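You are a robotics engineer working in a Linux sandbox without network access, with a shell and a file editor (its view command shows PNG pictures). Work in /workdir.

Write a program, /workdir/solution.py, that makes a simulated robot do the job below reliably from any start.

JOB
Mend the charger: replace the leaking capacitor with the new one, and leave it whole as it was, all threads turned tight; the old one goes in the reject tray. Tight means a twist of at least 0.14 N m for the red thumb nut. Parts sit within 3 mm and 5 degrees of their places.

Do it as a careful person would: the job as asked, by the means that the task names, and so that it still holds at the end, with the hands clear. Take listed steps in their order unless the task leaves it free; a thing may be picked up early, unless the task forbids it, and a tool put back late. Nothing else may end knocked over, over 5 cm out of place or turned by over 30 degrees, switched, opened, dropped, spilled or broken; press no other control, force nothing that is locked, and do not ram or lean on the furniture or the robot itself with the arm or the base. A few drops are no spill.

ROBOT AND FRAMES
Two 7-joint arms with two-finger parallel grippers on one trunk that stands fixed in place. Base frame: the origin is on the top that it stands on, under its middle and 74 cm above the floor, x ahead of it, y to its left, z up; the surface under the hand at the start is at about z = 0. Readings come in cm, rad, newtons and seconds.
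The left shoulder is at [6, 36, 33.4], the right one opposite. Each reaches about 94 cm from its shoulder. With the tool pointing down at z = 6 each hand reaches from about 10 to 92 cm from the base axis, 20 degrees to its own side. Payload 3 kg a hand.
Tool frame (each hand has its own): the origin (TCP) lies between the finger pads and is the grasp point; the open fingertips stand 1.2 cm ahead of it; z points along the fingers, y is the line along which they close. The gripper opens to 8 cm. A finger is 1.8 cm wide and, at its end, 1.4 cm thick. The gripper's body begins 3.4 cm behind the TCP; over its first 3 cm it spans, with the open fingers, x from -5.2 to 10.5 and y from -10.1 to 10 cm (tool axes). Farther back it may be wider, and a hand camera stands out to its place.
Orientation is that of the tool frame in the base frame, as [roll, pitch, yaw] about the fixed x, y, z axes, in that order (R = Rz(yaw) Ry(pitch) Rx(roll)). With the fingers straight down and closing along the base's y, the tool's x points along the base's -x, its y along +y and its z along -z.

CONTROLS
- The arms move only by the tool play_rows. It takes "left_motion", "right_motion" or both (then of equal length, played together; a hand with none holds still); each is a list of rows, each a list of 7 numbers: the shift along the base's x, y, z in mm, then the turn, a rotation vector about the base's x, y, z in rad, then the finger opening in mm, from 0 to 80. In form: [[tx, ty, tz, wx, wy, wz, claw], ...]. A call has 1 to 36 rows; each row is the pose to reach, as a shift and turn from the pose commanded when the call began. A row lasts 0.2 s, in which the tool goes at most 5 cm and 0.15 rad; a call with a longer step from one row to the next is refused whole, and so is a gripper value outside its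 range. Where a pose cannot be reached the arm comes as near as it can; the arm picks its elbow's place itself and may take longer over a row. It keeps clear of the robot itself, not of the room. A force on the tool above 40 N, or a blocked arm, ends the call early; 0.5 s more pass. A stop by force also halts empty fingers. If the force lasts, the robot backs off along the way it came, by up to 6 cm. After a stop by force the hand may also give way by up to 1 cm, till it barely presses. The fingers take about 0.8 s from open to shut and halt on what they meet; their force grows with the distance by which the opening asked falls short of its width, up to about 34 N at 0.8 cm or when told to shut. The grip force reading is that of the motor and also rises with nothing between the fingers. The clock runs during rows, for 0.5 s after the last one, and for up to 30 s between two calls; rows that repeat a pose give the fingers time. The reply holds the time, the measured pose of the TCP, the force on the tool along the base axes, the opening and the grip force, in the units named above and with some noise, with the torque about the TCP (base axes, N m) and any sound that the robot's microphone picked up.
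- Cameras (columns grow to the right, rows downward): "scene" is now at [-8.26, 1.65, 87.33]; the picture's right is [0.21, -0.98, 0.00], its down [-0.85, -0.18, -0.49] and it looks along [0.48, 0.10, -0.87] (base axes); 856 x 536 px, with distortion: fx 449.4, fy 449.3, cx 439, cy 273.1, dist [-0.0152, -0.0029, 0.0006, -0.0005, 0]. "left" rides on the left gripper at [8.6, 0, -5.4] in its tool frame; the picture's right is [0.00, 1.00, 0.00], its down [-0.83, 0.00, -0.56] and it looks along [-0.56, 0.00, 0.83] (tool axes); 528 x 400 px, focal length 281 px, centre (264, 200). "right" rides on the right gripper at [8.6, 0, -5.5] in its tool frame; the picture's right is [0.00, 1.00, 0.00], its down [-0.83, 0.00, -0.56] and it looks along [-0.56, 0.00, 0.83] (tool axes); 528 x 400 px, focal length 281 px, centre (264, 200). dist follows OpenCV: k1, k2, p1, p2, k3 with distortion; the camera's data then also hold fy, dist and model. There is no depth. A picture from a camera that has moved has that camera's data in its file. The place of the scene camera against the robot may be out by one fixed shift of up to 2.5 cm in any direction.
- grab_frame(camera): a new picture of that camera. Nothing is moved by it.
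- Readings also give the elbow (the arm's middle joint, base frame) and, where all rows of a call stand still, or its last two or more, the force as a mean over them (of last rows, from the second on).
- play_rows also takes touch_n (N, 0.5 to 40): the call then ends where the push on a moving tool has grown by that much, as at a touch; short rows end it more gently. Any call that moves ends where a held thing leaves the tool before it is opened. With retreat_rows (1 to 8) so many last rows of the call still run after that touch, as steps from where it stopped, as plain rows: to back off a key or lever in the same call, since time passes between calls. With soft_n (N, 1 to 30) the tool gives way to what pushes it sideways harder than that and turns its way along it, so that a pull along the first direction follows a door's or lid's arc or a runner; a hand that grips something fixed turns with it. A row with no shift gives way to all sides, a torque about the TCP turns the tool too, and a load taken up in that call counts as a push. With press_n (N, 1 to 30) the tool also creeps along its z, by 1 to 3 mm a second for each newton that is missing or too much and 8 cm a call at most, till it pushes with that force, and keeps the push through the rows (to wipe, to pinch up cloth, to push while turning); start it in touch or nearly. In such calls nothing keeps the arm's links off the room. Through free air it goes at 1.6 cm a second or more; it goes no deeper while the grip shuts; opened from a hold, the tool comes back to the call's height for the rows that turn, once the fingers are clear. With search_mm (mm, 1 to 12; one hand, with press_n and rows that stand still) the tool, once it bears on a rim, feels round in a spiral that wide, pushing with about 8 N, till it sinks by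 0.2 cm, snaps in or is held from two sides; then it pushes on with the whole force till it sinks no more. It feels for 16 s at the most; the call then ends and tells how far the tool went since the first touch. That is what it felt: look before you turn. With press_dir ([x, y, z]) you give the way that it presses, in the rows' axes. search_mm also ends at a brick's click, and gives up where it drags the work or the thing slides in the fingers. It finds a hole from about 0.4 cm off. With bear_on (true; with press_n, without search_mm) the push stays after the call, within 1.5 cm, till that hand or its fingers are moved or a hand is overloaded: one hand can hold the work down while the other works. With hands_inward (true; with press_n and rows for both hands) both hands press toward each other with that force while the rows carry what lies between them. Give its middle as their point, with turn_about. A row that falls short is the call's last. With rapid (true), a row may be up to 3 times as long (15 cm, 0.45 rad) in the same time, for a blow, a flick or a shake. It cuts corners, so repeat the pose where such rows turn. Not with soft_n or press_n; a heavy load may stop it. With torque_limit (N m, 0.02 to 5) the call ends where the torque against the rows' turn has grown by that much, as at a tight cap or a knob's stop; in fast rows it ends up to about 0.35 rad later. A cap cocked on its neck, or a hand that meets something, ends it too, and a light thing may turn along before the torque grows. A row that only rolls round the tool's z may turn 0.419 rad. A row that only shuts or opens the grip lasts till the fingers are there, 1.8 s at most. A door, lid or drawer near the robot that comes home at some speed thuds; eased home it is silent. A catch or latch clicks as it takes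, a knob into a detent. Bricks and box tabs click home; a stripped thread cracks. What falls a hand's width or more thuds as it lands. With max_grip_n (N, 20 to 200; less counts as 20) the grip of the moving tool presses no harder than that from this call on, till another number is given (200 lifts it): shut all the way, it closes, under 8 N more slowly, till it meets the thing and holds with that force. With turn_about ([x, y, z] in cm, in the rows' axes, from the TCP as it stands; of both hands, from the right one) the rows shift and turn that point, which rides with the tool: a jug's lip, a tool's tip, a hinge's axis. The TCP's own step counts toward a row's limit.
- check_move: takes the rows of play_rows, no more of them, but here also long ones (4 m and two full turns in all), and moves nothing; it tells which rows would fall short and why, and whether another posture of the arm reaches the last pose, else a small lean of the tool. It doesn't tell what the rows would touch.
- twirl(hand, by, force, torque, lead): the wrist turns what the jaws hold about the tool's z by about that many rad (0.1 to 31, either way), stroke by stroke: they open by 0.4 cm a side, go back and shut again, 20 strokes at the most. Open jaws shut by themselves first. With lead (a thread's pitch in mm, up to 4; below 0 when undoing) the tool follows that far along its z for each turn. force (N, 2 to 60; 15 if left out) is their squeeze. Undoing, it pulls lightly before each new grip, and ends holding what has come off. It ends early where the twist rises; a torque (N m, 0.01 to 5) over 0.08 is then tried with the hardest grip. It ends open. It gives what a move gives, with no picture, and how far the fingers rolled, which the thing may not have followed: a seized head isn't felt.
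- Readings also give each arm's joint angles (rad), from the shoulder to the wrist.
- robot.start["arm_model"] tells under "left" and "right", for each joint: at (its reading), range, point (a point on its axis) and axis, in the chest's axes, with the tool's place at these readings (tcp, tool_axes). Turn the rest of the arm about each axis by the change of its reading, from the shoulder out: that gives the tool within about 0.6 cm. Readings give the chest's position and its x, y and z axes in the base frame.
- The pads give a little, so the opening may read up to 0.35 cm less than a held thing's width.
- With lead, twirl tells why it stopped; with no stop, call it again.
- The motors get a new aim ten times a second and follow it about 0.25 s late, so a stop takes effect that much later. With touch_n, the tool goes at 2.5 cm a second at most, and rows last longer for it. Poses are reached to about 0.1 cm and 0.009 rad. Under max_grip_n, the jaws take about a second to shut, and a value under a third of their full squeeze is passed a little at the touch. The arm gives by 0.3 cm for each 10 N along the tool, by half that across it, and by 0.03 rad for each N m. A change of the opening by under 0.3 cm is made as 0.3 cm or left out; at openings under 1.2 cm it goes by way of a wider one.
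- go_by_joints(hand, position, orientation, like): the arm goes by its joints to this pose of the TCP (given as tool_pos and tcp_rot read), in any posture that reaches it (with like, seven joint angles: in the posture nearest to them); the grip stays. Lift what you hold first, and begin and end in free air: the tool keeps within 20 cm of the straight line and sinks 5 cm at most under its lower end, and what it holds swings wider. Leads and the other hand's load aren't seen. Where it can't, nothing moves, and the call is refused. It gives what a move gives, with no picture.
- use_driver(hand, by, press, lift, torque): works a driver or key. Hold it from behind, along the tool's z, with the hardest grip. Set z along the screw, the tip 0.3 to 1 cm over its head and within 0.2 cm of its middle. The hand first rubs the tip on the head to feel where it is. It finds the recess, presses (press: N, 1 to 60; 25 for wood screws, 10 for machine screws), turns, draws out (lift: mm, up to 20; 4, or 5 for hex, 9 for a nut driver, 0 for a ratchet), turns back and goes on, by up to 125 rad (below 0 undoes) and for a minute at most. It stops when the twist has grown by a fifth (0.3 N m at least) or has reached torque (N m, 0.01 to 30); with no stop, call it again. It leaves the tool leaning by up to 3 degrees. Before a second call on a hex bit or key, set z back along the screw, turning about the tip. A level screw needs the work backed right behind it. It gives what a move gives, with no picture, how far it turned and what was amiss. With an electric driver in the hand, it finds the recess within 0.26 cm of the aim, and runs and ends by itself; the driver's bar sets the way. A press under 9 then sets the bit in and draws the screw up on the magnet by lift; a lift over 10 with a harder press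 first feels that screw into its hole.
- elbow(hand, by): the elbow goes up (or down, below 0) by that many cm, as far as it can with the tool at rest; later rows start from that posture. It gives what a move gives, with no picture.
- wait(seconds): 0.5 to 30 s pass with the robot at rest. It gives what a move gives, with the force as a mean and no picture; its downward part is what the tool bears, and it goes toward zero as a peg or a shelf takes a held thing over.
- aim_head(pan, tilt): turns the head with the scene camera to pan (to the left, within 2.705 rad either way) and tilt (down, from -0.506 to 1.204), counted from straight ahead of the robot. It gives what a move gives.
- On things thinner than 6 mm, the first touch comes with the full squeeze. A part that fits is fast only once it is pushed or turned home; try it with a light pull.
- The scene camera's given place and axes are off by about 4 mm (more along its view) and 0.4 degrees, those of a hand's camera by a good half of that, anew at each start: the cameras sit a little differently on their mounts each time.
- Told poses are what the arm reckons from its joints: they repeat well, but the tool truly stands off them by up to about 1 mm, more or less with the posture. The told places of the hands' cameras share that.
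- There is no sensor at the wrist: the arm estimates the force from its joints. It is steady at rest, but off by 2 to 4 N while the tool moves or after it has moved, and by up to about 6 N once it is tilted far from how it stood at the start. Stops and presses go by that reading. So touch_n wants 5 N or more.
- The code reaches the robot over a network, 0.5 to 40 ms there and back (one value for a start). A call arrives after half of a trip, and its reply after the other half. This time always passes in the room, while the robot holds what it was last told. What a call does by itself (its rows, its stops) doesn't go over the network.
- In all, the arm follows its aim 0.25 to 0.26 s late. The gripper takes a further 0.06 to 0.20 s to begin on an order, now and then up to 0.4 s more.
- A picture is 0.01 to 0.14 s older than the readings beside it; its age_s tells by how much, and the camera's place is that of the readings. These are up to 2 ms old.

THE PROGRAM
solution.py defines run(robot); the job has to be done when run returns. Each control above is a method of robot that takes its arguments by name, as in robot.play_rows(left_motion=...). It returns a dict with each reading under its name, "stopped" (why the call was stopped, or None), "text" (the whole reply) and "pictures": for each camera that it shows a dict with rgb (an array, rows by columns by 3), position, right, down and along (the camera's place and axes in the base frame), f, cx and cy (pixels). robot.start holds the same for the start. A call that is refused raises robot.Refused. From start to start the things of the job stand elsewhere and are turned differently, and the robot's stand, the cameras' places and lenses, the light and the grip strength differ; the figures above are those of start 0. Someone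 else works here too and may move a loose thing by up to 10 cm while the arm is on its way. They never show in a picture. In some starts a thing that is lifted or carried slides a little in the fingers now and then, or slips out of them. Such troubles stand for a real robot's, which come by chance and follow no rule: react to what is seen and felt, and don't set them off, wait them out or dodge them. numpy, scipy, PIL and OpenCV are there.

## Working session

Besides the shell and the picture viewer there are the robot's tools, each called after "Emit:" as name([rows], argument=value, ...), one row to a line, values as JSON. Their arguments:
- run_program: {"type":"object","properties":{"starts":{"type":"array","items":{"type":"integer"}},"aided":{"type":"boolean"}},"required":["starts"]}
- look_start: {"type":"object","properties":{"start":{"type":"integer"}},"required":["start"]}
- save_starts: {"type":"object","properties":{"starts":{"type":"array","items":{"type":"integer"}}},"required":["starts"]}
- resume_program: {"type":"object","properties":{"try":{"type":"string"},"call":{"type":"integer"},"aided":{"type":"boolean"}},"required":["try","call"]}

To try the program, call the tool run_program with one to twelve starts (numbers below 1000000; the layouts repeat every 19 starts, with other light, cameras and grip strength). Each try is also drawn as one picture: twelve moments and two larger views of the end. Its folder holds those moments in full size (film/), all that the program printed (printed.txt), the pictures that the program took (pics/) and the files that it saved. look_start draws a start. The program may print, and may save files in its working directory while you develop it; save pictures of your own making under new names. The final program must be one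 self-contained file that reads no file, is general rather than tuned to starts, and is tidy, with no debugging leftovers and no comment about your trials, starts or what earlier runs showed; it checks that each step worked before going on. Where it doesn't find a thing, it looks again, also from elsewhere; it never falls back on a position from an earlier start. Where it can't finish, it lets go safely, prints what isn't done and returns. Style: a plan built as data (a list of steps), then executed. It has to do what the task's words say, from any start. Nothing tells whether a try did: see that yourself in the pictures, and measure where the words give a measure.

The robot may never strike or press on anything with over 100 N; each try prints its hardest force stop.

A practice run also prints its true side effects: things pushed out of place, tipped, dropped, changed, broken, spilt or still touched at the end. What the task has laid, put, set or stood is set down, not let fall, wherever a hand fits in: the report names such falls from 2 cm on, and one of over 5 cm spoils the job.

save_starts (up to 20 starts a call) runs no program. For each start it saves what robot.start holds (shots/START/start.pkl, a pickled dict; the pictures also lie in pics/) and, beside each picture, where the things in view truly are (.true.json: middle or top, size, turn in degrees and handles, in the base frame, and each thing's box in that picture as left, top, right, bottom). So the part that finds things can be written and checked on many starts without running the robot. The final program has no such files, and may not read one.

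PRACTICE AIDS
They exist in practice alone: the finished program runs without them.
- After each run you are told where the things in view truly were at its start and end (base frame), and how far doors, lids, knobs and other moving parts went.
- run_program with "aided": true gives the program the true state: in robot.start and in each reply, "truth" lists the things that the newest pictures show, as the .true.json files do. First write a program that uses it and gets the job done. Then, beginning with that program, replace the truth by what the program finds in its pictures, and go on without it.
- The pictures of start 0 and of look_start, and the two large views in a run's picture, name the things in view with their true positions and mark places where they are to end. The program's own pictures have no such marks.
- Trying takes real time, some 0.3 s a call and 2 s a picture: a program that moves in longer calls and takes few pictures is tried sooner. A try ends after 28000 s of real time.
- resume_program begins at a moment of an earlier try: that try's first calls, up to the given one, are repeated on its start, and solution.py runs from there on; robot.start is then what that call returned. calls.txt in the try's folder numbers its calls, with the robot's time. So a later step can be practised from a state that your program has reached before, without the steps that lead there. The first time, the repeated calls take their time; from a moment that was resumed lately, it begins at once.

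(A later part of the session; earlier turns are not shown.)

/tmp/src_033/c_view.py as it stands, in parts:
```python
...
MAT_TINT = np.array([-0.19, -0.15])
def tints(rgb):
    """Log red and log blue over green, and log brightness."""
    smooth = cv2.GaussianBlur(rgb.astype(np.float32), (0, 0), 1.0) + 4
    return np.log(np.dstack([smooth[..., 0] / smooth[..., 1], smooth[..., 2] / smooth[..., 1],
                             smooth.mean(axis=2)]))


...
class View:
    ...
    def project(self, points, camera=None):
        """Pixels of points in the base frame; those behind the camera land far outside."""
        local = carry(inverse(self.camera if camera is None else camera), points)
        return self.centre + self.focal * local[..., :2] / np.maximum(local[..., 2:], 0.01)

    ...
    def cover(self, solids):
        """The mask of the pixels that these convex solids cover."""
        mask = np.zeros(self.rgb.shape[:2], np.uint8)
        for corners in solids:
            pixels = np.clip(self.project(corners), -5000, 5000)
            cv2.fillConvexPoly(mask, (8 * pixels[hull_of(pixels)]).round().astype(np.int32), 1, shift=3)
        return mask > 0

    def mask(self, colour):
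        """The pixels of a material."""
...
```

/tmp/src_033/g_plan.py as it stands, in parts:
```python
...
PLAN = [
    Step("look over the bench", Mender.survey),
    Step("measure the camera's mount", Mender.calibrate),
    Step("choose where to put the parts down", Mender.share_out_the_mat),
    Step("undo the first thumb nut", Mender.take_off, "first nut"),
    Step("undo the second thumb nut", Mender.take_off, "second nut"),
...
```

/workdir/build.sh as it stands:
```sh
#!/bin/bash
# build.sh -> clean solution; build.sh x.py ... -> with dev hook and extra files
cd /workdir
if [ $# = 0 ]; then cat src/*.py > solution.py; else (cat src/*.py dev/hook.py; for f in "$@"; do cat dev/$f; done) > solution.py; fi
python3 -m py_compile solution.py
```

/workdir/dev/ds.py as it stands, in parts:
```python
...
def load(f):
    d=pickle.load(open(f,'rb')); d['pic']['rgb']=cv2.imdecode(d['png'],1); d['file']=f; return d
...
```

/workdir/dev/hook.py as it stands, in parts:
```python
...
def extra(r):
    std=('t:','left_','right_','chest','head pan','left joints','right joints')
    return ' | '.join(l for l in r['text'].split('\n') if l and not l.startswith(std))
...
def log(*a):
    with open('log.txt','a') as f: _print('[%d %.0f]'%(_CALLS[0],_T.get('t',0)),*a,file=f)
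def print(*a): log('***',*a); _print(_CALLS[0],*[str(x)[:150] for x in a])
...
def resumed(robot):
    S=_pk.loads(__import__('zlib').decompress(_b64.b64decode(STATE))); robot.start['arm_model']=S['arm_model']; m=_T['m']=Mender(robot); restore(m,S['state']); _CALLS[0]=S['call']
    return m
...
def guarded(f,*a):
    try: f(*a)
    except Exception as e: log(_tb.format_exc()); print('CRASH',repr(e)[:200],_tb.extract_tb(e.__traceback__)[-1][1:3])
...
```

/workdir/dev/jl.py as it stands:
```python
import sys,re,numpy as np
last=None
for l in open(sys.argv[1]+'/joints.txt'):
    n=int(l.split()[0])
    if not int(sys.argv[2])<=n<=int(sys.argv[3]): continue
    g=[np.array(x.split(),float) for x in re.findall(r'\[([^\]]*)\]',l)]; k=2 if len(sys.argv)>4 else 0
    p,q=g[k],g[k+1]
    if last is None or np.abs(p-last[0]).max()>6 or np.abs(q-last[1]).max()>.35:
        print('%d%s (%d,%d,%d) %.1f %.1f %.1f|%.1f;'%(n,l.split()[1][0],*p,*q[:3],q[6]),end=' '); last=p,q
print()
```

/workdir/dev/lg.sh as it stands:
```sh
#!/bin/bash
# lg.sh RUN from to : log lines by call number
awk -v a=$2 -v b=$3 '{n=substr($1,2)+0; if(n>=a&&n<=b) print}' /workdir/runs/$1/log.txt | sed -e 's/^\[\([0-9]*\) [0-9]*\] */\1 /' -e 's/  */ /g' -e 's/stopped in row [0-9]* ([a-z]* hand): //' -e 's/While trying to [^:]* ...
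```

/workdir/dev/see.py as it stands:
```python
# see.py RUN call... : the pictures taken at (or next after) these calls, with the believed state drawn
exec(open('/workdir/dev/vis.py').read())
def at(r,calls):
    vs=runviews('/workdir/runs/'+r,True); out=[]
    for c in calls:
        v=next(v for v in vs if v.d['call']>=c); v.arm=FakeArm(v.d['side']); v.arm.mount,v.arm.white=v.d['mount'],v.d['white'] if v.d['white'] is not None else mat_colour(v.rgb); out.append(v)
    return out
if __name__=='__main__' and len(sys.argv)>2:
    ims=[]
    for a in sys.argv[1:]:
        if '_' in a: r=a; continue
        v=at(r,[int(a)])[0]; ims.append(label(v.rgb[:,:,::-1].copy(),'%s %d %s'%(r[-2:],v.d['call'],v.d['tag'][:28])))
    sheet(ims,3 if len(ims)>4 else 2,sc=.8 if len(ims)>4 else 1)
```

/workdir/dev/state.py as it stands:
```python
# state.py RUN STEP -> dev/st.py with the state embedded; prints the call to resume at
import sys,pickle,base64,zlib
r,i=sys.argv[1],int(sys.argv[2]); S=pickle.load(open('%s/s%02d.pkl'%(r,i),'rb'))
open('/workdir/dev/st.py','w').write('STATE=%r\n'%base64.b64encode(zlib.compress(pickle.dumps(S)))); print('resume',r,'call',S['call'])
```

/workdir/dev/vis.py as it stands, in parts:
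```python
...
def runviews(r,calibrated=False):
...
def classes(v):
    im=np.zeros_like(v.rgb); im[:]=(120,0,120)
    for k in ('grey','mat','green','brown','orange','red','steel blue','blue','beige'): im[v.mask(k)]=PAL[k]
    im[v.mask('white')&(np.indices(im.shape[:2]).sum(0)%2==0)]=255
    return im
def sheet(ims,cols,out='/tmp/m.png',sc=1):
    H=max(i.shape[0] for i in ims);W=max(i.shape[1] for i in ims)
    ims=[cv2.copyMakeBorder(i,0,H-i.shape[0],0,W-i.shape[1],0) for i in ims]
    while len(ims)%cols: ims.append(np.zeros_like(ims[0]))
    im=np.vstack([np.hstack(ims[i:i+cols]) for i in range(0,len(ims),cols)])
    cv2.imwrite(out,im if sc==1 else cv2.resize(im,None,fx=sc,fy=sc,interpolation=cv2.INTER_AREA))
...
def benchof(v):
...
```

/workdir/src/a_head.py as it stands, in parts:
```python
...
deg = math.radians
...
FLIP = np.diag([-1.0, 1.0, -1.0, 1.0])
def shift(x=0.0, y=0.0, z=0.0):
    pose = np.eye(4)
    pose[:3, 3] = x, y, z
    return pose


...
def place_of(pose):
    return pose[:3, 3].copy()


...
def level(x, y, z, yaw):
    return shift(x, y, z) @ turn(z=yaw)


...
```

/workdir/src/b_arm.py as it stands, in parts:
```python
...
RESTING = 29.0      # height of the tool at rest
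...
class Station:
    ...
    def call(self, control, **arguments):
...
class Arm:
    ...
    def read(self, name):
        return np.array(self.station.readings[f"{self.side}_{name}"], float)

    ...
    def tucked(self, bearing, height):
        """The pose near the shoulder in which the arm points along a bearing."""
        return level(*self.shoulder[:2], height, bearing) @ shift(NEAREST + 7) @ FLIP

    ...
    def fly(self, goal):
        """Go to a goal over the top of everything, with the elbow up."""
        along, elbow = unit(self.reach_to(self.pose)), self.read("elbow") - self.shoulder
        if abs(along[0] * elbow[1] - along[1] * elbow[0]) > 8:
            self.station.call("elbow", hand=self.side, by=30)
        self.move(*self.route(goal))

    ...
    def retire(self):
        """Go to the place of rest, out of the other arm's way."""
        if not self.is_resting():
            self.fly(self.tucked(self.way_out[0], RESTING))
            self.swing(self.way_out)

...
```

```bash
cd /workdir; dev/lg.sh 035_start39 170 195 170; python3 dev/jl.py runs/035_start39 180 193; echo; dev/lg.sh 035_start31 374 412 170 | grep -v elbow
```

```text
170 gauge hold[ 0. -0.01 1.83] rot[ 0.1 -0.1 0.2] s0.32 [ 27.99 -16.05 17.43] yaw90.3 err[-0.01 0.05 -0.07] true -89.0/0
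172 confirm guard d[-0.03 0.03 0. ] dyaw0.1 s0.97
174 play_rows z3.47 F [-1.9, 0.1, -1.1] gap 2.98 TOUCH 
176 STEP 9 put the leaking capacitor in the reject tray j [-0. 0.1 0.7 -0.6]
179 find charger [25.97 15.1 5.6 ] yaw90.0 err[-0.03 0.1 0. ] true -90.0/0
181 elbow z18.05 F [-2.6, 0.5, -1.2] gap 4.67 right hand OOR: row 1 
183 confirm charger d[ 0.03 -0.07 0. ] dyaw-0.1 s0.77
186 take hold[0.02 0. 3.6 ] rot[ 0.1 0.3 -0. ] gap2.88
187 play_rows z7.55 F [-1.6, -0.3, -2.3] gap 2.88 heard: pop 
189 elbow z17.99 F [-0.7, -0.9, -1.8] gap 2.88 right hand OOR: row 1 
191 *** go_by_joints was refused: it found no way there; nothing moved.
192 elbow z28.98 F [-2.0, -0.4, -2.6] gap 2.88 right hand OOR: row 1 
193 *** go_by_joints was refused: it found no way there; nothing moved.
194 *** go_by_joints was refused: it found no way there; nothing moved.
195 *** go_by_joints was refused: it found no way there; nothing moved.
195 *** Not done: put the leaking capacitor in the reject tray; plug in the new capacitor; put the board back; put the second sleeve back; put the first sleeve back; put 
195 STEP 99 let go j [-2.3 0.6 2.7 0.2]
180p (26,10,18) -0.7 -0.3 1.9|-0.7; 182p (23,15,14) -0.9 -0.5 2.2|-0.1; 184p (23,15,6) -1.1 -0.6 2.4|-0.3; 188p (23,15,18) -0.8 -0.4 2.1|-0.1; 189e (23,15,18) -1.3 -0.2 2.5|0.2; 191p (39,-24,29) -1.9 0.8 2.3|0.5; 192e (39,-24,29) -2.4 0.6 2.8|0.2; 

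374 STEP 15 turn the second thumb nut tight j [ 0.7 0.5 0.4 -0.2]
377 find second nut [ 27.93 -11.94 0.68] yaw90.2 err[-0.07 0.06 -0.02] true 133.0/0
378 choose_grasp right True [ 27.93 -11.94 1.45] yaw90 cost0.0
381 *** the second nut is not where it was.
388 find second nut [ 20.1 -12.68 0.69] yaw8.2 err[-0.1 0.02 -0.01] true 104.0/0
395 choose_grasp left False [ 20.1 -12.68 1.45] yaw-22 cost0.0
398 confirm second nut d[0.12 0.16 0. ] dyaw-1.5 s1.00
403 take hold[-0.03 0. 1.41] rot[-0.1 0.1 0. ] gap2.08
408 *** the second nut was not seen in the fingers.
411 *** the second nut was not seen in the fingers.
```

```bash
cd /workdir && dev/lg.sh 035_start21 48 70 170| grep -v elbow; echo; dev/lg.sh 035_start21 418 590 170 | grep -v elbow; echo; dev/lg.sh 035_start34 78 150 170 | grep -v elbow;  dev/lg.sh 035_start34 318 345 170 | grep -v elbow
```

```text
48 twirl z12.12 F [1.1, -0.9, -0.6] gap 3.19 fingers rolled: -16.057 | strokes: 6 T[0.21, 0.08, 0.05]
50 twirl z12.75 F [0.3, 0.1, -2.2] gap 2.14 fingers rolled: -6.632 | strokes: 3 | stopped: it has come off its thread and is still held T[0.14, 0.04, -0.01]
50 take hold[0.15 0. 2.02] rot[-0. 0.2 0. ] gap2.14
57 *** the first nut was not seen in the fingers.
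60 gauge hold[-0.19 -0.03 1.62] rot[-0. -1. 0.] s0.00 [ 35.08 -13.69 17.08] yaw90.1 tilt1.4 err[ 0.08 0.21 -0.12] true 86.0/0
63 play_rows z1.55 F [0.5, -0.2, -0.7] gap 2.1 TOUCH 
65 STEP 4 undo the second thumb nut j [ 0.4 0.2 0.2 -0.6]
68 find charger [36.01 15.19 5.6 ] yaw89.9 err[0.01 0.19 0. ] true -90.0/0

420 find first nut [ 35.02 -14.14 0.68] yaw90.1 err[ 0.02 0.16 -0.02] true 86.0/0
421 choose_grasp right True [ 35.02 -14.14 1.45] yaw90 cost0.0
424 confirm first nut d[-0.01 -0.02 0. ] dyaw0.0 s0.94
428 take hold[-0. 0. 1.38] rot[-0.3 -0.1 -0. ] gap2.11
429 play_rows z15.13 F [1.0, -0.5, -0.1] gap 1.18 the held thing left the tool 
429 *** the first nut slipped out of the fingers.
460 triangulate first nut s0.05 unknown
475 triangulate first nut s0.20 unknown
478 *** the first nut is nowhere to be seen.
499 *** go_by_joints was refused: it found no way there; nothing moved.
540 triangulate first nut s0.90 [32.62 20.93 10.92] yaw34.0 tilt1.7 err[0.02 0.13 0.02] true 76.0/0
576 triangulate first nut s0.86 [32.6 20.93 10.89] yaw34.2 tilt1.9 err[ 0. 0.13 -0.01] true 76.0/0
582 *** the first nut was not seen clearly.
582 *** Not done: turn the first thumb nut tight; take the hands away.
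582 STEP 99 let go j [ 0.7 0.5 0.6 -1.2]

81 twirl z12.89 F [-0.1, 0.7, -0.2] gap 2.15 fingers rolled: -6.632 | strokes: 3 | stopped: it has come off its thread and is still held T[-0.29, 0.11, -0.11]
81 take hold[0. 0. 2.16] rot[-0.2 -0.2 -0. ] gap2.15
87 play_rows z18.00 F [-1.3, 0.3, 0.3] gap 1.15 heard: thud | the held thing left the tool 
87 *** the second nut slipped out of the fingers.
96 triangulate second nut s0.96 [ 40.05 -12.57 0.63] yaw-0.2 tilt1.9 err[-0.15 -0.17 -0.07] true 113.0/0
99 find second nut [ 40.06 -12.56 0.63] yaw-0.2 tilt1.9 err[-0.14 -0.16 -0.07] true 113.0/0
100 choose_grasp right True [ 40.06 -12.57 1.39] yaw90 cost0.0
103 confirm second nut d[0.03 0.07 0. ] dyaw0.2 s0.91
106 take hold[-0.02 0. 1.43] rot[0. 0.1 0. ] gap2.00
107 play_rows z13.46 F [-0.7, 0.8, -0.5] gap 1.18 the held thing left the tool 
107 *** the second nut slipped out of the fingers.
117 triangulate second nut s0.81 [ 32.93 -14.29 1.2 ] yaw9.6 tilt2.7 err[-0.07 -0.19 0.5 ] true 84.0/0
123 find second nut [ 35.31 -13.75 0.69] yaw0.4 err[ 0.21 -0.05 -0.31] true 111.0/90
124 choose_grasp right True [ 35.31 -13.75 1.45] yaw0 cost1.3
127 confirm second nut d[-0.03 -0.04 0. ] dyaw-0.0 s0.39
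130 take hold[0.04 0. 1.48] rot[ 0.1 -0. 0. ] gap2.11
134 *** the second nut was not seen in the fingers.
137 gauge hold[-0.16 0.1 1.62] rot[ 0.1 -3. 0. ] s0.31 [ 39.93 -11.86 17.09] yaw90.4 tilt3.0 err[-0.17 0.34 -0.51] true -172.0/90
140 play_rows z1.49 F [-0.4, -0.8, 0.3] gap 2.04 TOUCH 
142 STEP 5 lift off the guard j [ 0.2 0.3 0.3 -0.5]
145 find charger [35.9 14.94 5.6 ] yaw89.9 err[ 0. -0.06 0. ] true -90.0/0
148 confirm charger d[ 0.01 -0.07 0. ] dyaw0.2 s0.89
319 STEP 11 put the board back j [0.9 0.5 0.2 0.2]
322 find charger [35.89 14.93 5.6 ] yaw90.0 err[-0.01 -0.07 0. ] true -90.0/0
325 find board [16.02 -5.02 1.2 ] yaw90.0 err[-0.08 -0.22 -0.1 ] true -90.0/0
326 choose_grasp right True [16.02 -5.02 1.8 ] yaw90 cost0.0
329 *** the board is not where it was.
333 find charger [35.87 14.94 5.6 ] yaw90.2 err[-0.03 -0.06 0. ] true -90.0/0
342 find board [ 8.36 -3.95 1.2 ] yaw81.7 err[-0.04 -0.15 -0.1 ] true -98.0/0
342 *** neither hand can get at the board.
```

```bash
cd /workdir && dev/lg.sh 035_start33 200 240 150 | grep -v elbow | head -12; echo; dev/lg.sh 035_start47 118 275 150 | grep -v "elbow\|confirm charger"; echo; dev/lg.sh 035_start21 255 285 150 | grep -v "elbow\|confirm charger"
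```

```text
200 find reject tray [39.7 -8.18 1.4 ] yaw112.0 err[-0. 0.02 -0. ] true -68.0/0
200 STEP 10 plug in the new capacitor j [ 0.7 -0.1 0. -0.9]
203 find new capacitor [17.44 -0.76 1.5 ] yaw-103.4 tilt90.0 err[-0.16 -0.16 0. ] true 77.0/90
209 choose_grasp left True [17.74 0.22 1.7 ] yaw-103 cost0.0
212 *** the new capacitor is not where it was.
227 find new capacitor [ 16.54 -10.58 1.5 ] yaw-100.3 tilt90.0 err[-0.06 -0.08 0. ] true 170.0/90
228 choose_grasp right False [16.77 -9.61 1.7 ] yaw95 cost0.0
231 confirm new capacitor d[-0.01 0.03 0. ] dyaw-0.1 s0.90
234 take hold[-0.72 0. 0.2 ] rot[127.2 0.2 127.1] gap2.94

122 gauge hold[ 0.01 -0.09 2.23] rot[ 0.1 -0. -0. ] s0.25 [27.04 -6.92 17.29] yaw90.2 err[ 0.14 0.08 -0.01] true -90.0/0
123 play_rows z6.30 F [-2.0, 0.2, 1.4] gap 0.61 the held thing left the tool 
123 *** the first sleeve slipped out of the fingers.
133 triangulate first sleeve s0.96 [27.03 -7.06 1.66] yaw15.2 tilt0.3 err[0.03 0.04 0.06] true -96.0/0
137 find first sleeve [27.02 -7.04 1.66] yaw15.0 tilt0.3 err[0.02 0.06 0.06] true -96.0/0
138 choose_grasp right True [27.02 -7.04 2.26] yaw15 cost0.0
141 confirm first sleeve d[-0.07 -0.03 0. ] dyaw-0.9 s1.00
144 take hold[0.03 0. 2.21] rot[ 0.1 -0.1 0. ] gap1.36
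148 gauge hold[ 0.01 -0.08 2.29] rot[ 0.1 -0.3 0. ] s0.24 [27.08 -6.92 17.3 ] yaw90.0 tilt0.2 err[ 0.08 0.08 -0. ] true -21.0/0
151 play_rows z2.25 F [-2.9, 0.6, 1.4] gap 1.36 TOUCH 
153 STEP 7 lift off the second sleeve j [ 1.5 0.2 -0.4 -1. ]
156 find charger [35.96 25.12 5.6 ] yaw90.3 err[-0.04 0.12 -0. ] true -90.0/0
164 take hold[0.06 0. 2.21] rot[-0.4 0.1 0. ] gap1.47
170 gauge hold[ 0.06 -0.09 2.23] rot[-0.3 0.1 0. ] s0.23 [27.05 10.98 17.34] yaw89.8 tilt0.2 err[ 0.05 0.08 -0.06] true -90.0/0
173 play_rows z2.20 F [-1.6, 0.7, 0.4] gap 1.47 TOUCH 
175 STEP 8 lift off the board j [ 1.5 0.5 -0.3 -0.7]
178 find charger [35.97 25.14 5.6 ] yaw90.2 err[-0.03 0.14 -0. ] true -90.0/0
186 take hold[0.03 0. 1.73] rot[-0. 0. 0.] gap2.96
192 gauge hold[ 0.06 -0.09 1.71] rot[ 0.1 -0.1 0.3] s0.22 [12.08 10.97 17.45] yaw90.1 err[ 0.08 0.07 -0.05] true -90.0/0
195 play_rows z1.75 F [-1.5, -0.1, 0.4] gap 2.96 TOUCH 
197 STEP 9 put the leaking capacitor in the reject tray j [ 1.8 0.4 -0.3 -0.4]
200 find charger [35.89 25.14 5.6 ] yaw90.3 err[-0.11 0.14 -0. ] true -90.0/0
208 take hold[-0.1 0. 3.55] rot[ 0. -0.1 -0. ] gap2.88
209 play_rows z7.54 F [-1.8, 1.9, -1.0] gap 2.88 heard: pop 
210 play_rows z18.00 F [-2.3, 0.9, -0.4] gap 1.97 heard: thud | the held thing left the tool 
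210 *** the old capacitor slipped out of the fingers.
213 find reject tray [39.56 6.78 1.4 ] yaw72.0 err[ 0.06 0.08 -0. ] true -108.0/0
227 triangulate old capacitor s0.37 unknown
241 triangulate old capacitor s0.86 [34.65 21.4 3.48] yaw-162.7 tilt89.5 err[ 0.45 -0.2 0.38] true 70.0/90
244 find old capacitor [34.67 21.36 3.48] yaw-163.3 tilt89.5 err[ 0.47 -0.24 0.38] true 70.0/90
245 choose_grasp right False [35.87 20.92 3.66] yaw9 cost9.8
248 confirm old capacitor d[-0.44 0.07 0. ] dyaw0.4 s0.51
253 play_rows z3.78 F [0.0, 1.5, 1.1] gap 3.36 stops so far: 1, the hardest at 40 N | the force on the tool passed its limit at 40 N (the readings are
253 take hold[-0.7 0. 0.3] rot[-125.2 2.8 -126.7] gap3.36
260 play_rows z2.21 F [-0.4, 1.1, -0.4] gap 2.96 stops so far: 1, the hardest at 40 N | TOUCH 
265 find old capacitor [22.81 -7.42 1.5 ] yaw171.4 tilt90.0 err[-0.29 0.08 0. ] true -100.0/90
271 choose_grasp left True [24.07 -7.61 1.7 ] yaw171 cost0.0
274 confirm old capacitor d[-0.05 -0.23 0. ] dyaw0.5 s0.47

255 confirm board d[-0.06 -0.02 0. ] dyaw-0.1 s0.85
258 take hold[0. 0. 1.83] rot[ 0.1 0.1 -0. ] gap2.96
259 play_rows z17.61 F [-1.5, 0.0, -0.5] gap 2.09 the held thing left the tool 
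259 *** the board slipped out of the fingers.
263 find charger [35.88 15.21 5.6 ] yaw90.7 err[-0.02 0.21 -0. ] true -90.0/0
272 triangulate board s0.88 [26.14 28.34 1.19] yaw-179.6 tilt0.7 err[ 0.04 0.14 -0.11] true 0.0/0
275 find board [26.15 28.35 1.19] yaw-179.6 tilt0.7 err[ 0.05 0.15 -0.11] true 0.0/0
276 choose_grasp right True [26.16 28.33 1.8 ] yaw-180 cost0.0
279 confirm board d[-0.04 -0.01 0. ] dyaw-0.1 s0.86
282 take hold[-0.02 0. 1.75] rot[ 0.5 -0. 0. ] gap2.98
285 gauge hold[-0.08 -0.01 1.7 ] rot[0.8 0.1 0.2] s0.18 [32.69 15.24 14.48] yaw91.2 tilt0.4 err[-0.01 0.14 -0.02] true -89.0/1
```

```bash
cd /workdir && python3 dev/see.py 035_start21 57 035_start34 117 127 035_start21 435 440 035_start34 342
```

```text
(no output)
```

View /tmp/m.png

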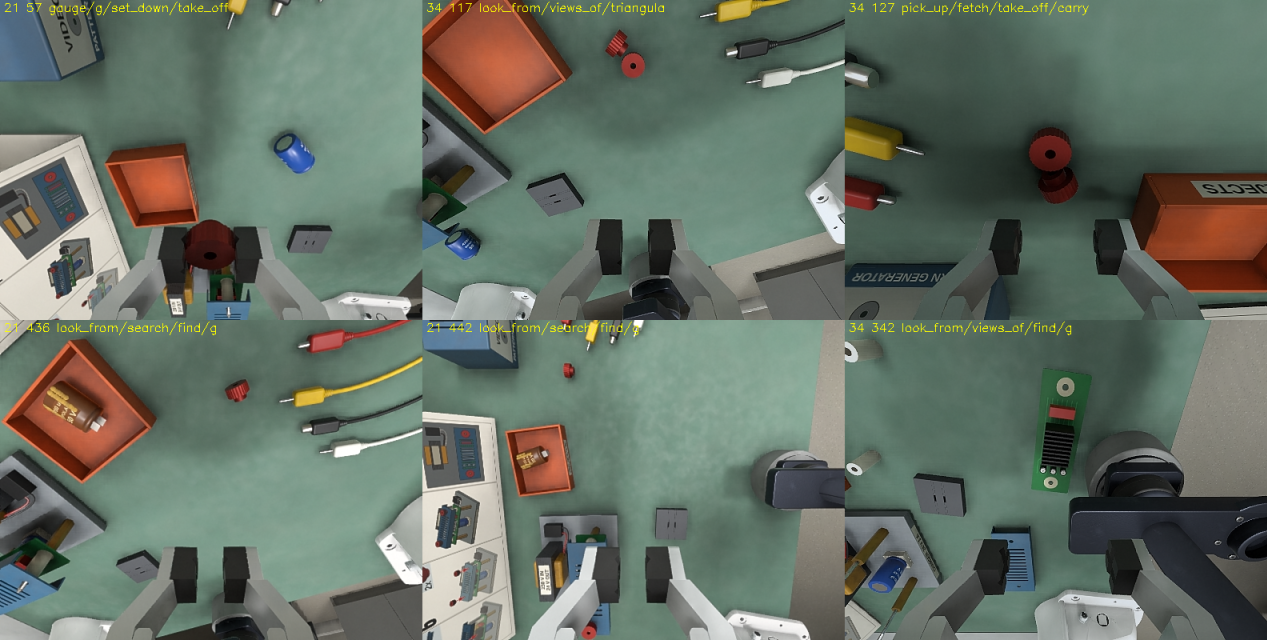

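```bash
cd /workdir
python3 dev/state.py runs/035_start39 9; cat > dev/d9.py <<'E'
def run(robot): guarded(exp,robot)
def exp(robot):
    m=resumed(robot); a=m.right; a.opening=1.97
    say=lambda t:log(t,place_of(a.pose),a.read('joint angles'),a.read('elbow'))
    say('start')
    p=level(*a.shoulder[:2],37,deg(35))@shift(52)@FLIP
    a.fly(p); say('there')
    try:
        r=a.station.call("go_by_joints",hand='right',position=place_of(p).tolist(),orientation=Rotation.from_matrix(p[:3,:3]).as_euler("xyz").tolist(),like=[deg(35),0,0,2.1,0,1.0,0]); say('after'); log(extra(r))
    except Trouble as t: log(t)
    a.retire(); say('rest')
E
./build.sh st.py d9.py; grep -h "right_tool_pos\|left_tool_pos" -r start0/*.txt 2>/dev/null | head; python3 - <<'E'
import pickle,glob
for f in sorted(glob.glob('/workdir/shots/*/start.pkl'))[:20]:
    s=pickle.load(open(f,'rb')); print(f.split('/')[-2],s['right_tool_pos'],s['left_tool_pos'],end='; ')
E
```

```text
resume runs/035_start39 call 176
0 [47.97, -7.19, 37.16] [49.31, 36.89, 38.65]; 1 [48.51, -1.52, 31.44] [33.9, 42.34, 32.62]; 10 [61.31, 2.44, 34.07] [52.38, 46.43, 40.23]; 11 [63.84, -4.36, 33.02] [46.17, 33.85, 35.63]; 12 [62.23, 2.2, 34.03] [43.26, 51.32, 33.65]; 13 [47.97, 7.26, 39.51] [41.12, 43.28, 36.1]; 14 [48.4, -3.68, 38.51] [47.87, 28.91, 32.13]; 15 [60.41, -0.6, 36.41] [48.45, 42.54, 39.69]; 16 [51.39, 3.14, 30.53] [33.32, 40.62, 31.91]; 17 [57.34, -12.64, 33.46] [53.17, 36.63, 33.2]; 18 [48.26, -4.81, 39.17] [47.17, 36.51, 30.81]; 2 [60.35, -17.15, 36.54] [44.45, 34.06, 34.26]; 3 [58.54, -1.14, 29.52] [49.27, 45.66, 31.78]; 4 [54.15, 0.33, 34.37] [44.91, 50.02, 36.09]; 5 [54.68, -12.09, 31.88] [45.64, 32.64, 37.25]; 6 [48.53, 0.19, 29.67] [45.63, 46.69, 33.15]; 7 [55.48, -7.69, 30.42] [39.63, 40.17, 39.17]; 8 [48.3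, 4.61, 37.84] [41.51, 48.51, 39.44]; 9 [48.44, 2.46, 35.89] [42.17, 47.97, 39.48]; 
```

Emit:
resume_program(try="runs/035_start39", call=190)

```text
start 39: the program ran to its end; ended at 595 s after 4 calls; force stops 0; side effects: leaking capacitor is still touched; picture: runs/038_start39/film.png
truly, at the start (base frame, cm): regulator board middle [22.8, 15.0, 7.9], turned -90.0 degrees; slotted guard middle [22.8, 15.0, 9.5], turned -90.0 degrees; new capacitor middle [12.3, 9.3, 1.5], turned 173.0 degrees; red thumb nut middle [22.8, 20.8, 10.9], turned -90.0 degrees; red thumb nut middle [22.8, 9.2, 10.9], turned -90.0 degrees; leaking capacitor middle [22.8, 15.0, 4.2], turned -90.0 degrees; reject tray top [34.2, -1.0, 0.4], turned 89.0 degrees; charger leaflet middle [51.0, 14.0, 13.3], turned -89.0 degrees; reject tray middle [34.2, -1.0, 1.4], turned -91.0 degrees; charger middle [26.0, 15.0, 5.6], turned -90.0 degrees; capacitor holder middle [17.8, -5.0, 0.6], turned -72.0 degrees
truly, at the end (base frame, cm): regulator board middle [28.1, -16.1, 2.9], turned -90.0 degrees; spacer sleeve middle [12.0, -3.1, 1.6], turned -30.0 degrees; spacer sleeve middle [25.1, -5.1, 1.6], turned -89.0 degrees; slotted guard middle [28.0, -16.1, 0.8], turned -90.0 degrees; new capacitor middle [12.3, 9.3, 1.5], turned 173.0 degrees; red thumb nut middle [17.0, 1.8, 0.7], turned 144.0 degrees; red thumb nut middle [23.0, 0.0, 0.7], turned 100.0 degrees; leaking capacitor middle [39.2, -23.9, 27.0], turned -125.0 degrees; reject tray top [34.2, -1.0, 0.4], turned 89.0 degrees; red plug middle [26.3, -26.2, 0.7], turned -20.0 degrees; yellow plug middle [22.6, -23.4, 0.7], turned -20.0 degrees; black plug middle [18.7, -24.2, 0.7], turned -20.0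 degrees; wiring chart middle [54.9, -48.0, 13.3], turned -90.0 degrees; reject tray middle [34.2, -1.0, 1.4], turned -91.0 degrees; white plug middle [15.0, -25.4, 0.7], turned -20.0 degrees; capacitor holder middle [17.8, -5.0, 0.6], turned -72.0 degrees
178 CRASH Trouble('go_by_joints was refused: it found no way there; nothing moved') (110, 'call')
```

```bash
cd /workdir && grep -v "^ *File\|^    \|Traceback\|^$" runs/038_start39/log.txt | cut -c1-200 | head; python3 - <<'E'
import pickle,numpy as np
np.set_printoptions(precision=2,suppress=True)
s=pickle.load(open('/workdir/shots/0/start.pkl','rb')); m=s['arm_model']['right']
for k,v in m.items(): print(k,np.array(v).tolist())
E
python3 dev/jl.py runs/035_start21 476 500; python3 dev/jl.py runs/035_start39 150 180
```

```text
[176 0] start [22.79 15.14 18.04] [-1.28 -0.23  2.53  2.25  0.21  0.71  0.15] [  6.51 -21.4   62.59]
[177 592] there [48.56 -6.19 37.03] [-1.43  0.23  2.11  2.09 -0.22  1.17  0.17] [ 13.39 -38.    65.1 ]
[177 592] go_by_joints was refused: it found no way there; nothing moved
Refused: it found no way there; nothing moved
The above exception was the direct cause of the following exception:
<run_path>.Trouble: go_by_joints was refused: it found no way there; nothing moved
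[178 595] *** CRASH Trouble('go_by_joints was refused: it found no way there; nothing moved') (110, 'call')
at [0.51749, -0.14486, 0.08029, 2.13192, 0.01239, 1.15296, 0.59097]
range [[-2.86234, 2.86234], [-1.72788, 1.72788], [-2.86234, 2.86234], [0.10472, 3.03687], [-2.86234, 2.86234], [-0.57596, 3.12414], [-3.64774, 2.07694]]
point [[6.0, -36.0, 0.0], [6.0, -36.0, 0.0], [2.04, -38.26, 31.27], [8.78, -33.66, 32.46], [40.63, -12.11, 24.46], [40.63, -12.11, 24.46], [47.95, -7.2, 13.77]]
axis [[0.0, 0.0, 1.0], [-0.4947, 0.869, 0.0], [-0.1255, -0.0714, 0.9895], [-0.5622, 0.8269, -0.0116], [0.7588, 0.5102, -0.4048], [-0.558, 0.8298, -0.0002], [0.0011, 0.0005, -1.0]]
slides [False, False, False, False, False, False, False]
tcp [47.96, -7.19, 3.77]
tool_axes [[-1.0, -0.001, -0.0011], [-0.001, 1.0, 0.0005], [0.0011, 0.0005, -1.0]]
477p (40,6,30) 0.6 0.2 0.4|-0.5; 480p (35,-14,18) 0.5 -0.3 0.2|-1.0; 483p (35,-14,18) 0.6 -0.3 0.0|-2.0; 486p (35,-14,18) 0.3 -0.3 0.4|0.0; 489p (26,0,31) 0.6 -0.2 0.5|-0.4; 492p (30,25,29) 0.5 0.6 0.9|-0.1; 496p (30,12,28) -0.4 0.3 1.6|-1.6; 499p (39,-24,29) -2.0 0.8 2.4|0.5; 500e (39,-24,29) -2.5 0.6 2.8|0.2; 
150e (12,-3,18) 0.9 -0.4 0.6|-1.5; 151p (12,-3,6) 0.9 0.1 0.4|-0.9; 152p (12,-3,3) 1.1 0.3 0.1|-0.6; 157p (26,10,18) 0.6 0.1 0.6|-0.3; 162p (23,15,9) 0.8 0.4 0.5|-0.0; 166p (23,15,18) 0.7 0.2 0.6|-0.2; 169p (28,-16,18) 0.5 -0.5 0.3|-1.0; 171p (28,-16,7) 0.1 -0.0 0.7|-0.9; 173p (28,-16,4) 0.3 0.2 0.2|-0.2; 176p (28,-16,6) -0.0 0.1 0.7|-0.6; 178p (26,10,18) -0.7 -0.3 1.9|-0.7; 
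```

```bash
cd /workdir && cat > dev/d9.py <<'E'
def run(robot): guarded(exp,robot)
def exp(robot):
    m=resumed(robot); a=m.right; a.opening=1.97
    say=lambda t:log(t,place_of(a.pose),a.read('joint angles'),a.read('elbow'))
    def go(p,like,tag):
        try:
            r=a.station.call("go_by_joints",hand='right',position=place_of(p).tolist(),orientation=Rotation.from_matrix(p[:3,:3]).as_euler("xyz").tolist(),**({'like':[float(x) for x in like]} if like is not None else {})); say(tag); return True
        except Trouble as t: log(tag,t)
    p=level(*a.shoulder[:2],37,deg(35))@shift(52)@FLIP
    a.fly(p); say('there')
    go(p,None,'same, no like')
    go(p,a.read('joint angles'),'same, like now')
    for i in range(5):
        j=a.read('joint angles'); d=np.clip(j[2],-.5,.5); j[0]+=d; j[2]-=d; go(p,j,'step')
    go(p,[deg(35),-.15,0,2.1,0,1.15,0],'plain')
    go(a.tucked(deg(20),RESTING),[deg(20),-.6,0,2.7,0,1.,0],'tuck')
E
./build.sh st.py d9.py
```

```text
(no output)
```

Emit:
resume_program(try="runs/035_start39", call=190)

```text
start 39: the program ran to its end; ended at 601 s after 10 calls; force stops 0; side effects: leaking capacitor is still touched; picture: runs/039_start39/film.png
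truly, at the start (base frame, cm): regulator board middle [22.8, 15.0, 7.9], turned -90.0 degrees; slotted guard middle [22.8, 15.0, 9.5], turned -90.0 degrees; new capacitor middle [12.3, 9.3, 1.5], turned 173.0 degrees; red thumb nut middle [22.8, 20.8, 10.9], turned -90.0 degrees; red thumb nut middle [22.8, 9.2, 10.9], turned -90.0 degrees; leaking capacitor middle [22.8, 15.0, 4.2], turned -90.0 degrees; reject tray top [34.2, -1.0, 0.4], turned 89.0 degrees; charger leaflet middle [51.0, 14.0, 13.3], turned -89.0 degrees; reject tray middle [34.2, -1.0, 1.4], turned -91.0 degrees; charger middle [26.0, 15.0, 5.6], turned -90.0 degrees; capacitor holder middle [17.8, -5.0, 0.6], turned -72.0 degrees
truly, at the end (base frame, cm): regulator board middle [28.1, -16.1, 2.9], turned -90.0 degrees; spacer sleeve middle [12.0, -3.1, 1.6], turned -30.0 degrees; spacer sleeve middle [25.1, -5.1, 1.6], turned -89.0 degrees; slotted guard middle [28.0, -16.1, 0.8], turned -90.0 degrees; new capacitor middle [12.3, 9.3, 1.5], turned 173.0 degrees; red thumb nut middle [17.0, 1.8, 0.7], turned 144.0 degrees; red thumb nut middle [23.0, 0.0, 0.7], turned 100.0 degrees; leaking capacitor middle [39.2, -23.9, 27.1], turned -125.0 degrees; reject tray top [34.2, -1.0, 0.4], turned 89.0 degrees; red plug middle [26.3, -26.2, 0.7], turned -20.0 degrees; yellow plug middle [22.6, -23.4, 0.7], turned -20.0 degrees; black plug middle [18.7, -24.2, 0.7], turned -20.0 degrees; wiring chart middle [54.9, -48.0, 13.3], turned -90.0 degrees; reject tray middle [34.2, -1.0, 1.4], turned -91.0 degrees; white plug middle [15.0, -25.4, 0.7], turned -20.0 degrees; capacitor holder middle [17.8, -5.0, 0.6], turned -72.0 degrees
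```

```bash
cd /workdir && cut -c1-200 runs/039_start39/log.txt
```

```text
[177 592] there [48.56 -6.19 37.03] [-1.43  0.23  2.11  2.09 -0.22  1.17  0.17] [ 13.39 -38.    65.1 ]
[178 593] same, no like [48.53 -6.16 37.02] [-1.37  0.26  2.06  2.1  -0.24  1.18  0.19] [ 14.02 -38.69  65.01]
[179 594] same, like now [48.55 -6.17 37.02] [-1.33  0.28  2.02  2.09 -0.27  1.18  0.21] [ 14.51 -39.21  64.79]
[180 595] step [48.55 -6.16 37.  ] [-1.26  0.32  1.98  2.09 -0.31  1.19  0.24] [ 15.32 -40.11  64.41]
[180 595] step go_by_joints was refused: it found no way there; nothing moved
[180 595] step go_by_joints was refused: it found no way there; nothing moved
[180 595] step go_by_joints was refused: it found no way there; nothing moved
[180 595] step go_by_joints was refused: it found no way there; nothing moved
[181 599] plain [48.58 -6.14 36.99] [ 0.52 -0.11  0.09  2.1   0.01  1.15 -0.01] [  9.7  -33.    65.69]
[182 601] tuck [ 39.32 -23.87  29.01] [ 0.34 -0.56  0.01  2.73  0.    0.97 -0.  ] [ -3.21 -39.2   64.6 ]
```

```bash
cd /workdir; cat > dev/hue.py <<'E'
__name__='x'; exec(open('/workdir/dev/see.py').read())
def hsl(v,m):
    t=tints(v.rgb)-v.arm.white; r,b=t[...,0][m]+MAT_TINT[0],t[...,1][m]+MAT_TINT[1]
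    return np.c_[np.degrees(np.arctan2(b,r)),np.hypot(r,b),t[...,2][m]]
er=lambda m,k:cv2.erode((m).view(np.uint8),np.ones((k,k),np.uint8))>0
for r in sorted(glob.glob('runs/035*')):
    A={'nut':[],'hand':[],'tray':[]}
    for v in runviews(r,True):
        if v.d['side']!='right': continue
        b=benchof(v); tag=v.d['tag']; st=v.d['step']
        if st in(15,16) and (tag.startswith('look_from/views_of/find') or tag.startswith('pick_up')):
            p=b.parts[PLAN[st].part]
            if p.carrier is None and p.offset is not None: A['nut'].append(hsl(v,er(v.cover(p.solids),7)&~v.hidden&v.mask('red')))
        if st==9 and tag.startswith('look_from/views_of/find') and b.parts['old capacitor'].carrier is not None: A['tray'].append(hsl(v,er(v.cover(b.tray.solids),7)&~v.hidden&(v.mask('red')|v.mask('orange'))))
    print(r[-2:],*['%s %s'%(k,np.percentile(np.vstack(a),[3,50,97],axis=0).T.round(1).tolist()) for k,a in A.items() if a])
ims=[]
for v in at('035_start47',[215,222,241,248,265,274]):
    t=[t for t in v.d['truth'] if t['name']=='leaking capacitor']
    c=tuple(v.project(np.array(t[0]['centre'])).tolist()) if t else (264,200)
    ims.append(np.vstack([cv2.getRectSubPix(i,(200,170),c) for i in(v.rgb[:,:,::-1].copy(),classes(v))]))
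sheet(ims,6)
E
python3 dev/hue.py
```

```text
21 nut [[-14.5, -7.7, -3.5], [0.8, 1.0, 1.3], [-1.9, -0.7, -0.1]] tray [[-41.1, -27.1, -21.6], [0.6, 0.7, 1.5], [-1.1, -0.3, 0.1]]
30 nut [[-16.6, -6.8, -5.6], [0.8, 0.9, 1.3], [-1.6, -0.3, 0.2]] tray [[-40.2, -26.1, -21.8], [0.6, 0.7, 1.5], [-1.0, -0.1, 0.1]]
31 nut [[-13.5, -7.5, -6.3], [0.8, 0.9, 1.0], [-1.0, -0.0, 0.1]] tray [[-42.2, -27.1, -22.4], [0.6, 0.7, 1.6], [-1.2, -0.3, -0.0]]
33 nut [[-18.0, -7.4, -6.0], [0.8, 1.0, 1.3], [-1.9, -0.5, -0.1]] tray [[-41.3, -26.4, -22.1], [0.6, 0.7, 1.5], [-1.2, -0.3, -0.0]]
34 tray [[-40.0, -26.1, -21.5], [0.6, 0.7, 1.5], [-1.1, -0.3, 0.0]]
36 nut [[-14.6, -8.1, -5.1], [0.9, 1.0, 1.3], [-2.2, -0.9, -0.5]] tray [[-40.2, -27.9, -23.4], [0.6, 0.8, 1.6], [-1.4, -0.6, -0.1]]
37 nut [[-19.1, -8.0, -6.7], [0.9, 1.0, 1.3], [-2.0, -0.7, -0.3]] tray [[-41.1, -26.6, -21.8], [0.6, 0.7, 1.5], [-1.1, -0.3, -0.1]]
39 tray [[-41.9, -27.9, -23.2], [0.6, 0.8, 1.5], [-1.0, -0.2, -0.0]]
45 nut [[-16.8, -8.8, -6.0], [0.9, 1.0, 1.3], [-2.1, -0.7, -0.3]] tray [[-40.6, -28.5, -23.0], [0.6, 0.8, 1.6], [-1.2, -0.4, -0.0]]
46 nut [[-17.9, -8.0, -4.4], [0.8, 1.1, 1.3], [-1.7, -0.5, -0.1]] tray [[-40.1, -26.2, -21.2], [0.6, 0.7, 1.5], [-1.0, -0.1, 0.1]]
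47 nut [[-17.4, -7.9, -6.4], [0.9, 1.0, 1.3], [-2.0, -0.7, -0.2]] tray [[-41.9, -26.9, -21.9], [0.6, 0.7, 1.5], [-1.1, -0.4, -0.0]]
51 nut [[-17.8, -7.5, -5.0], [0.8, 1.0, 1.3], [-2.0, -0.7, -0.0]] tray [[-40.1, -26.4, -20.7], [0.6, 0.7, 1.4], [-1.1, -0.3, -0.0]]
```

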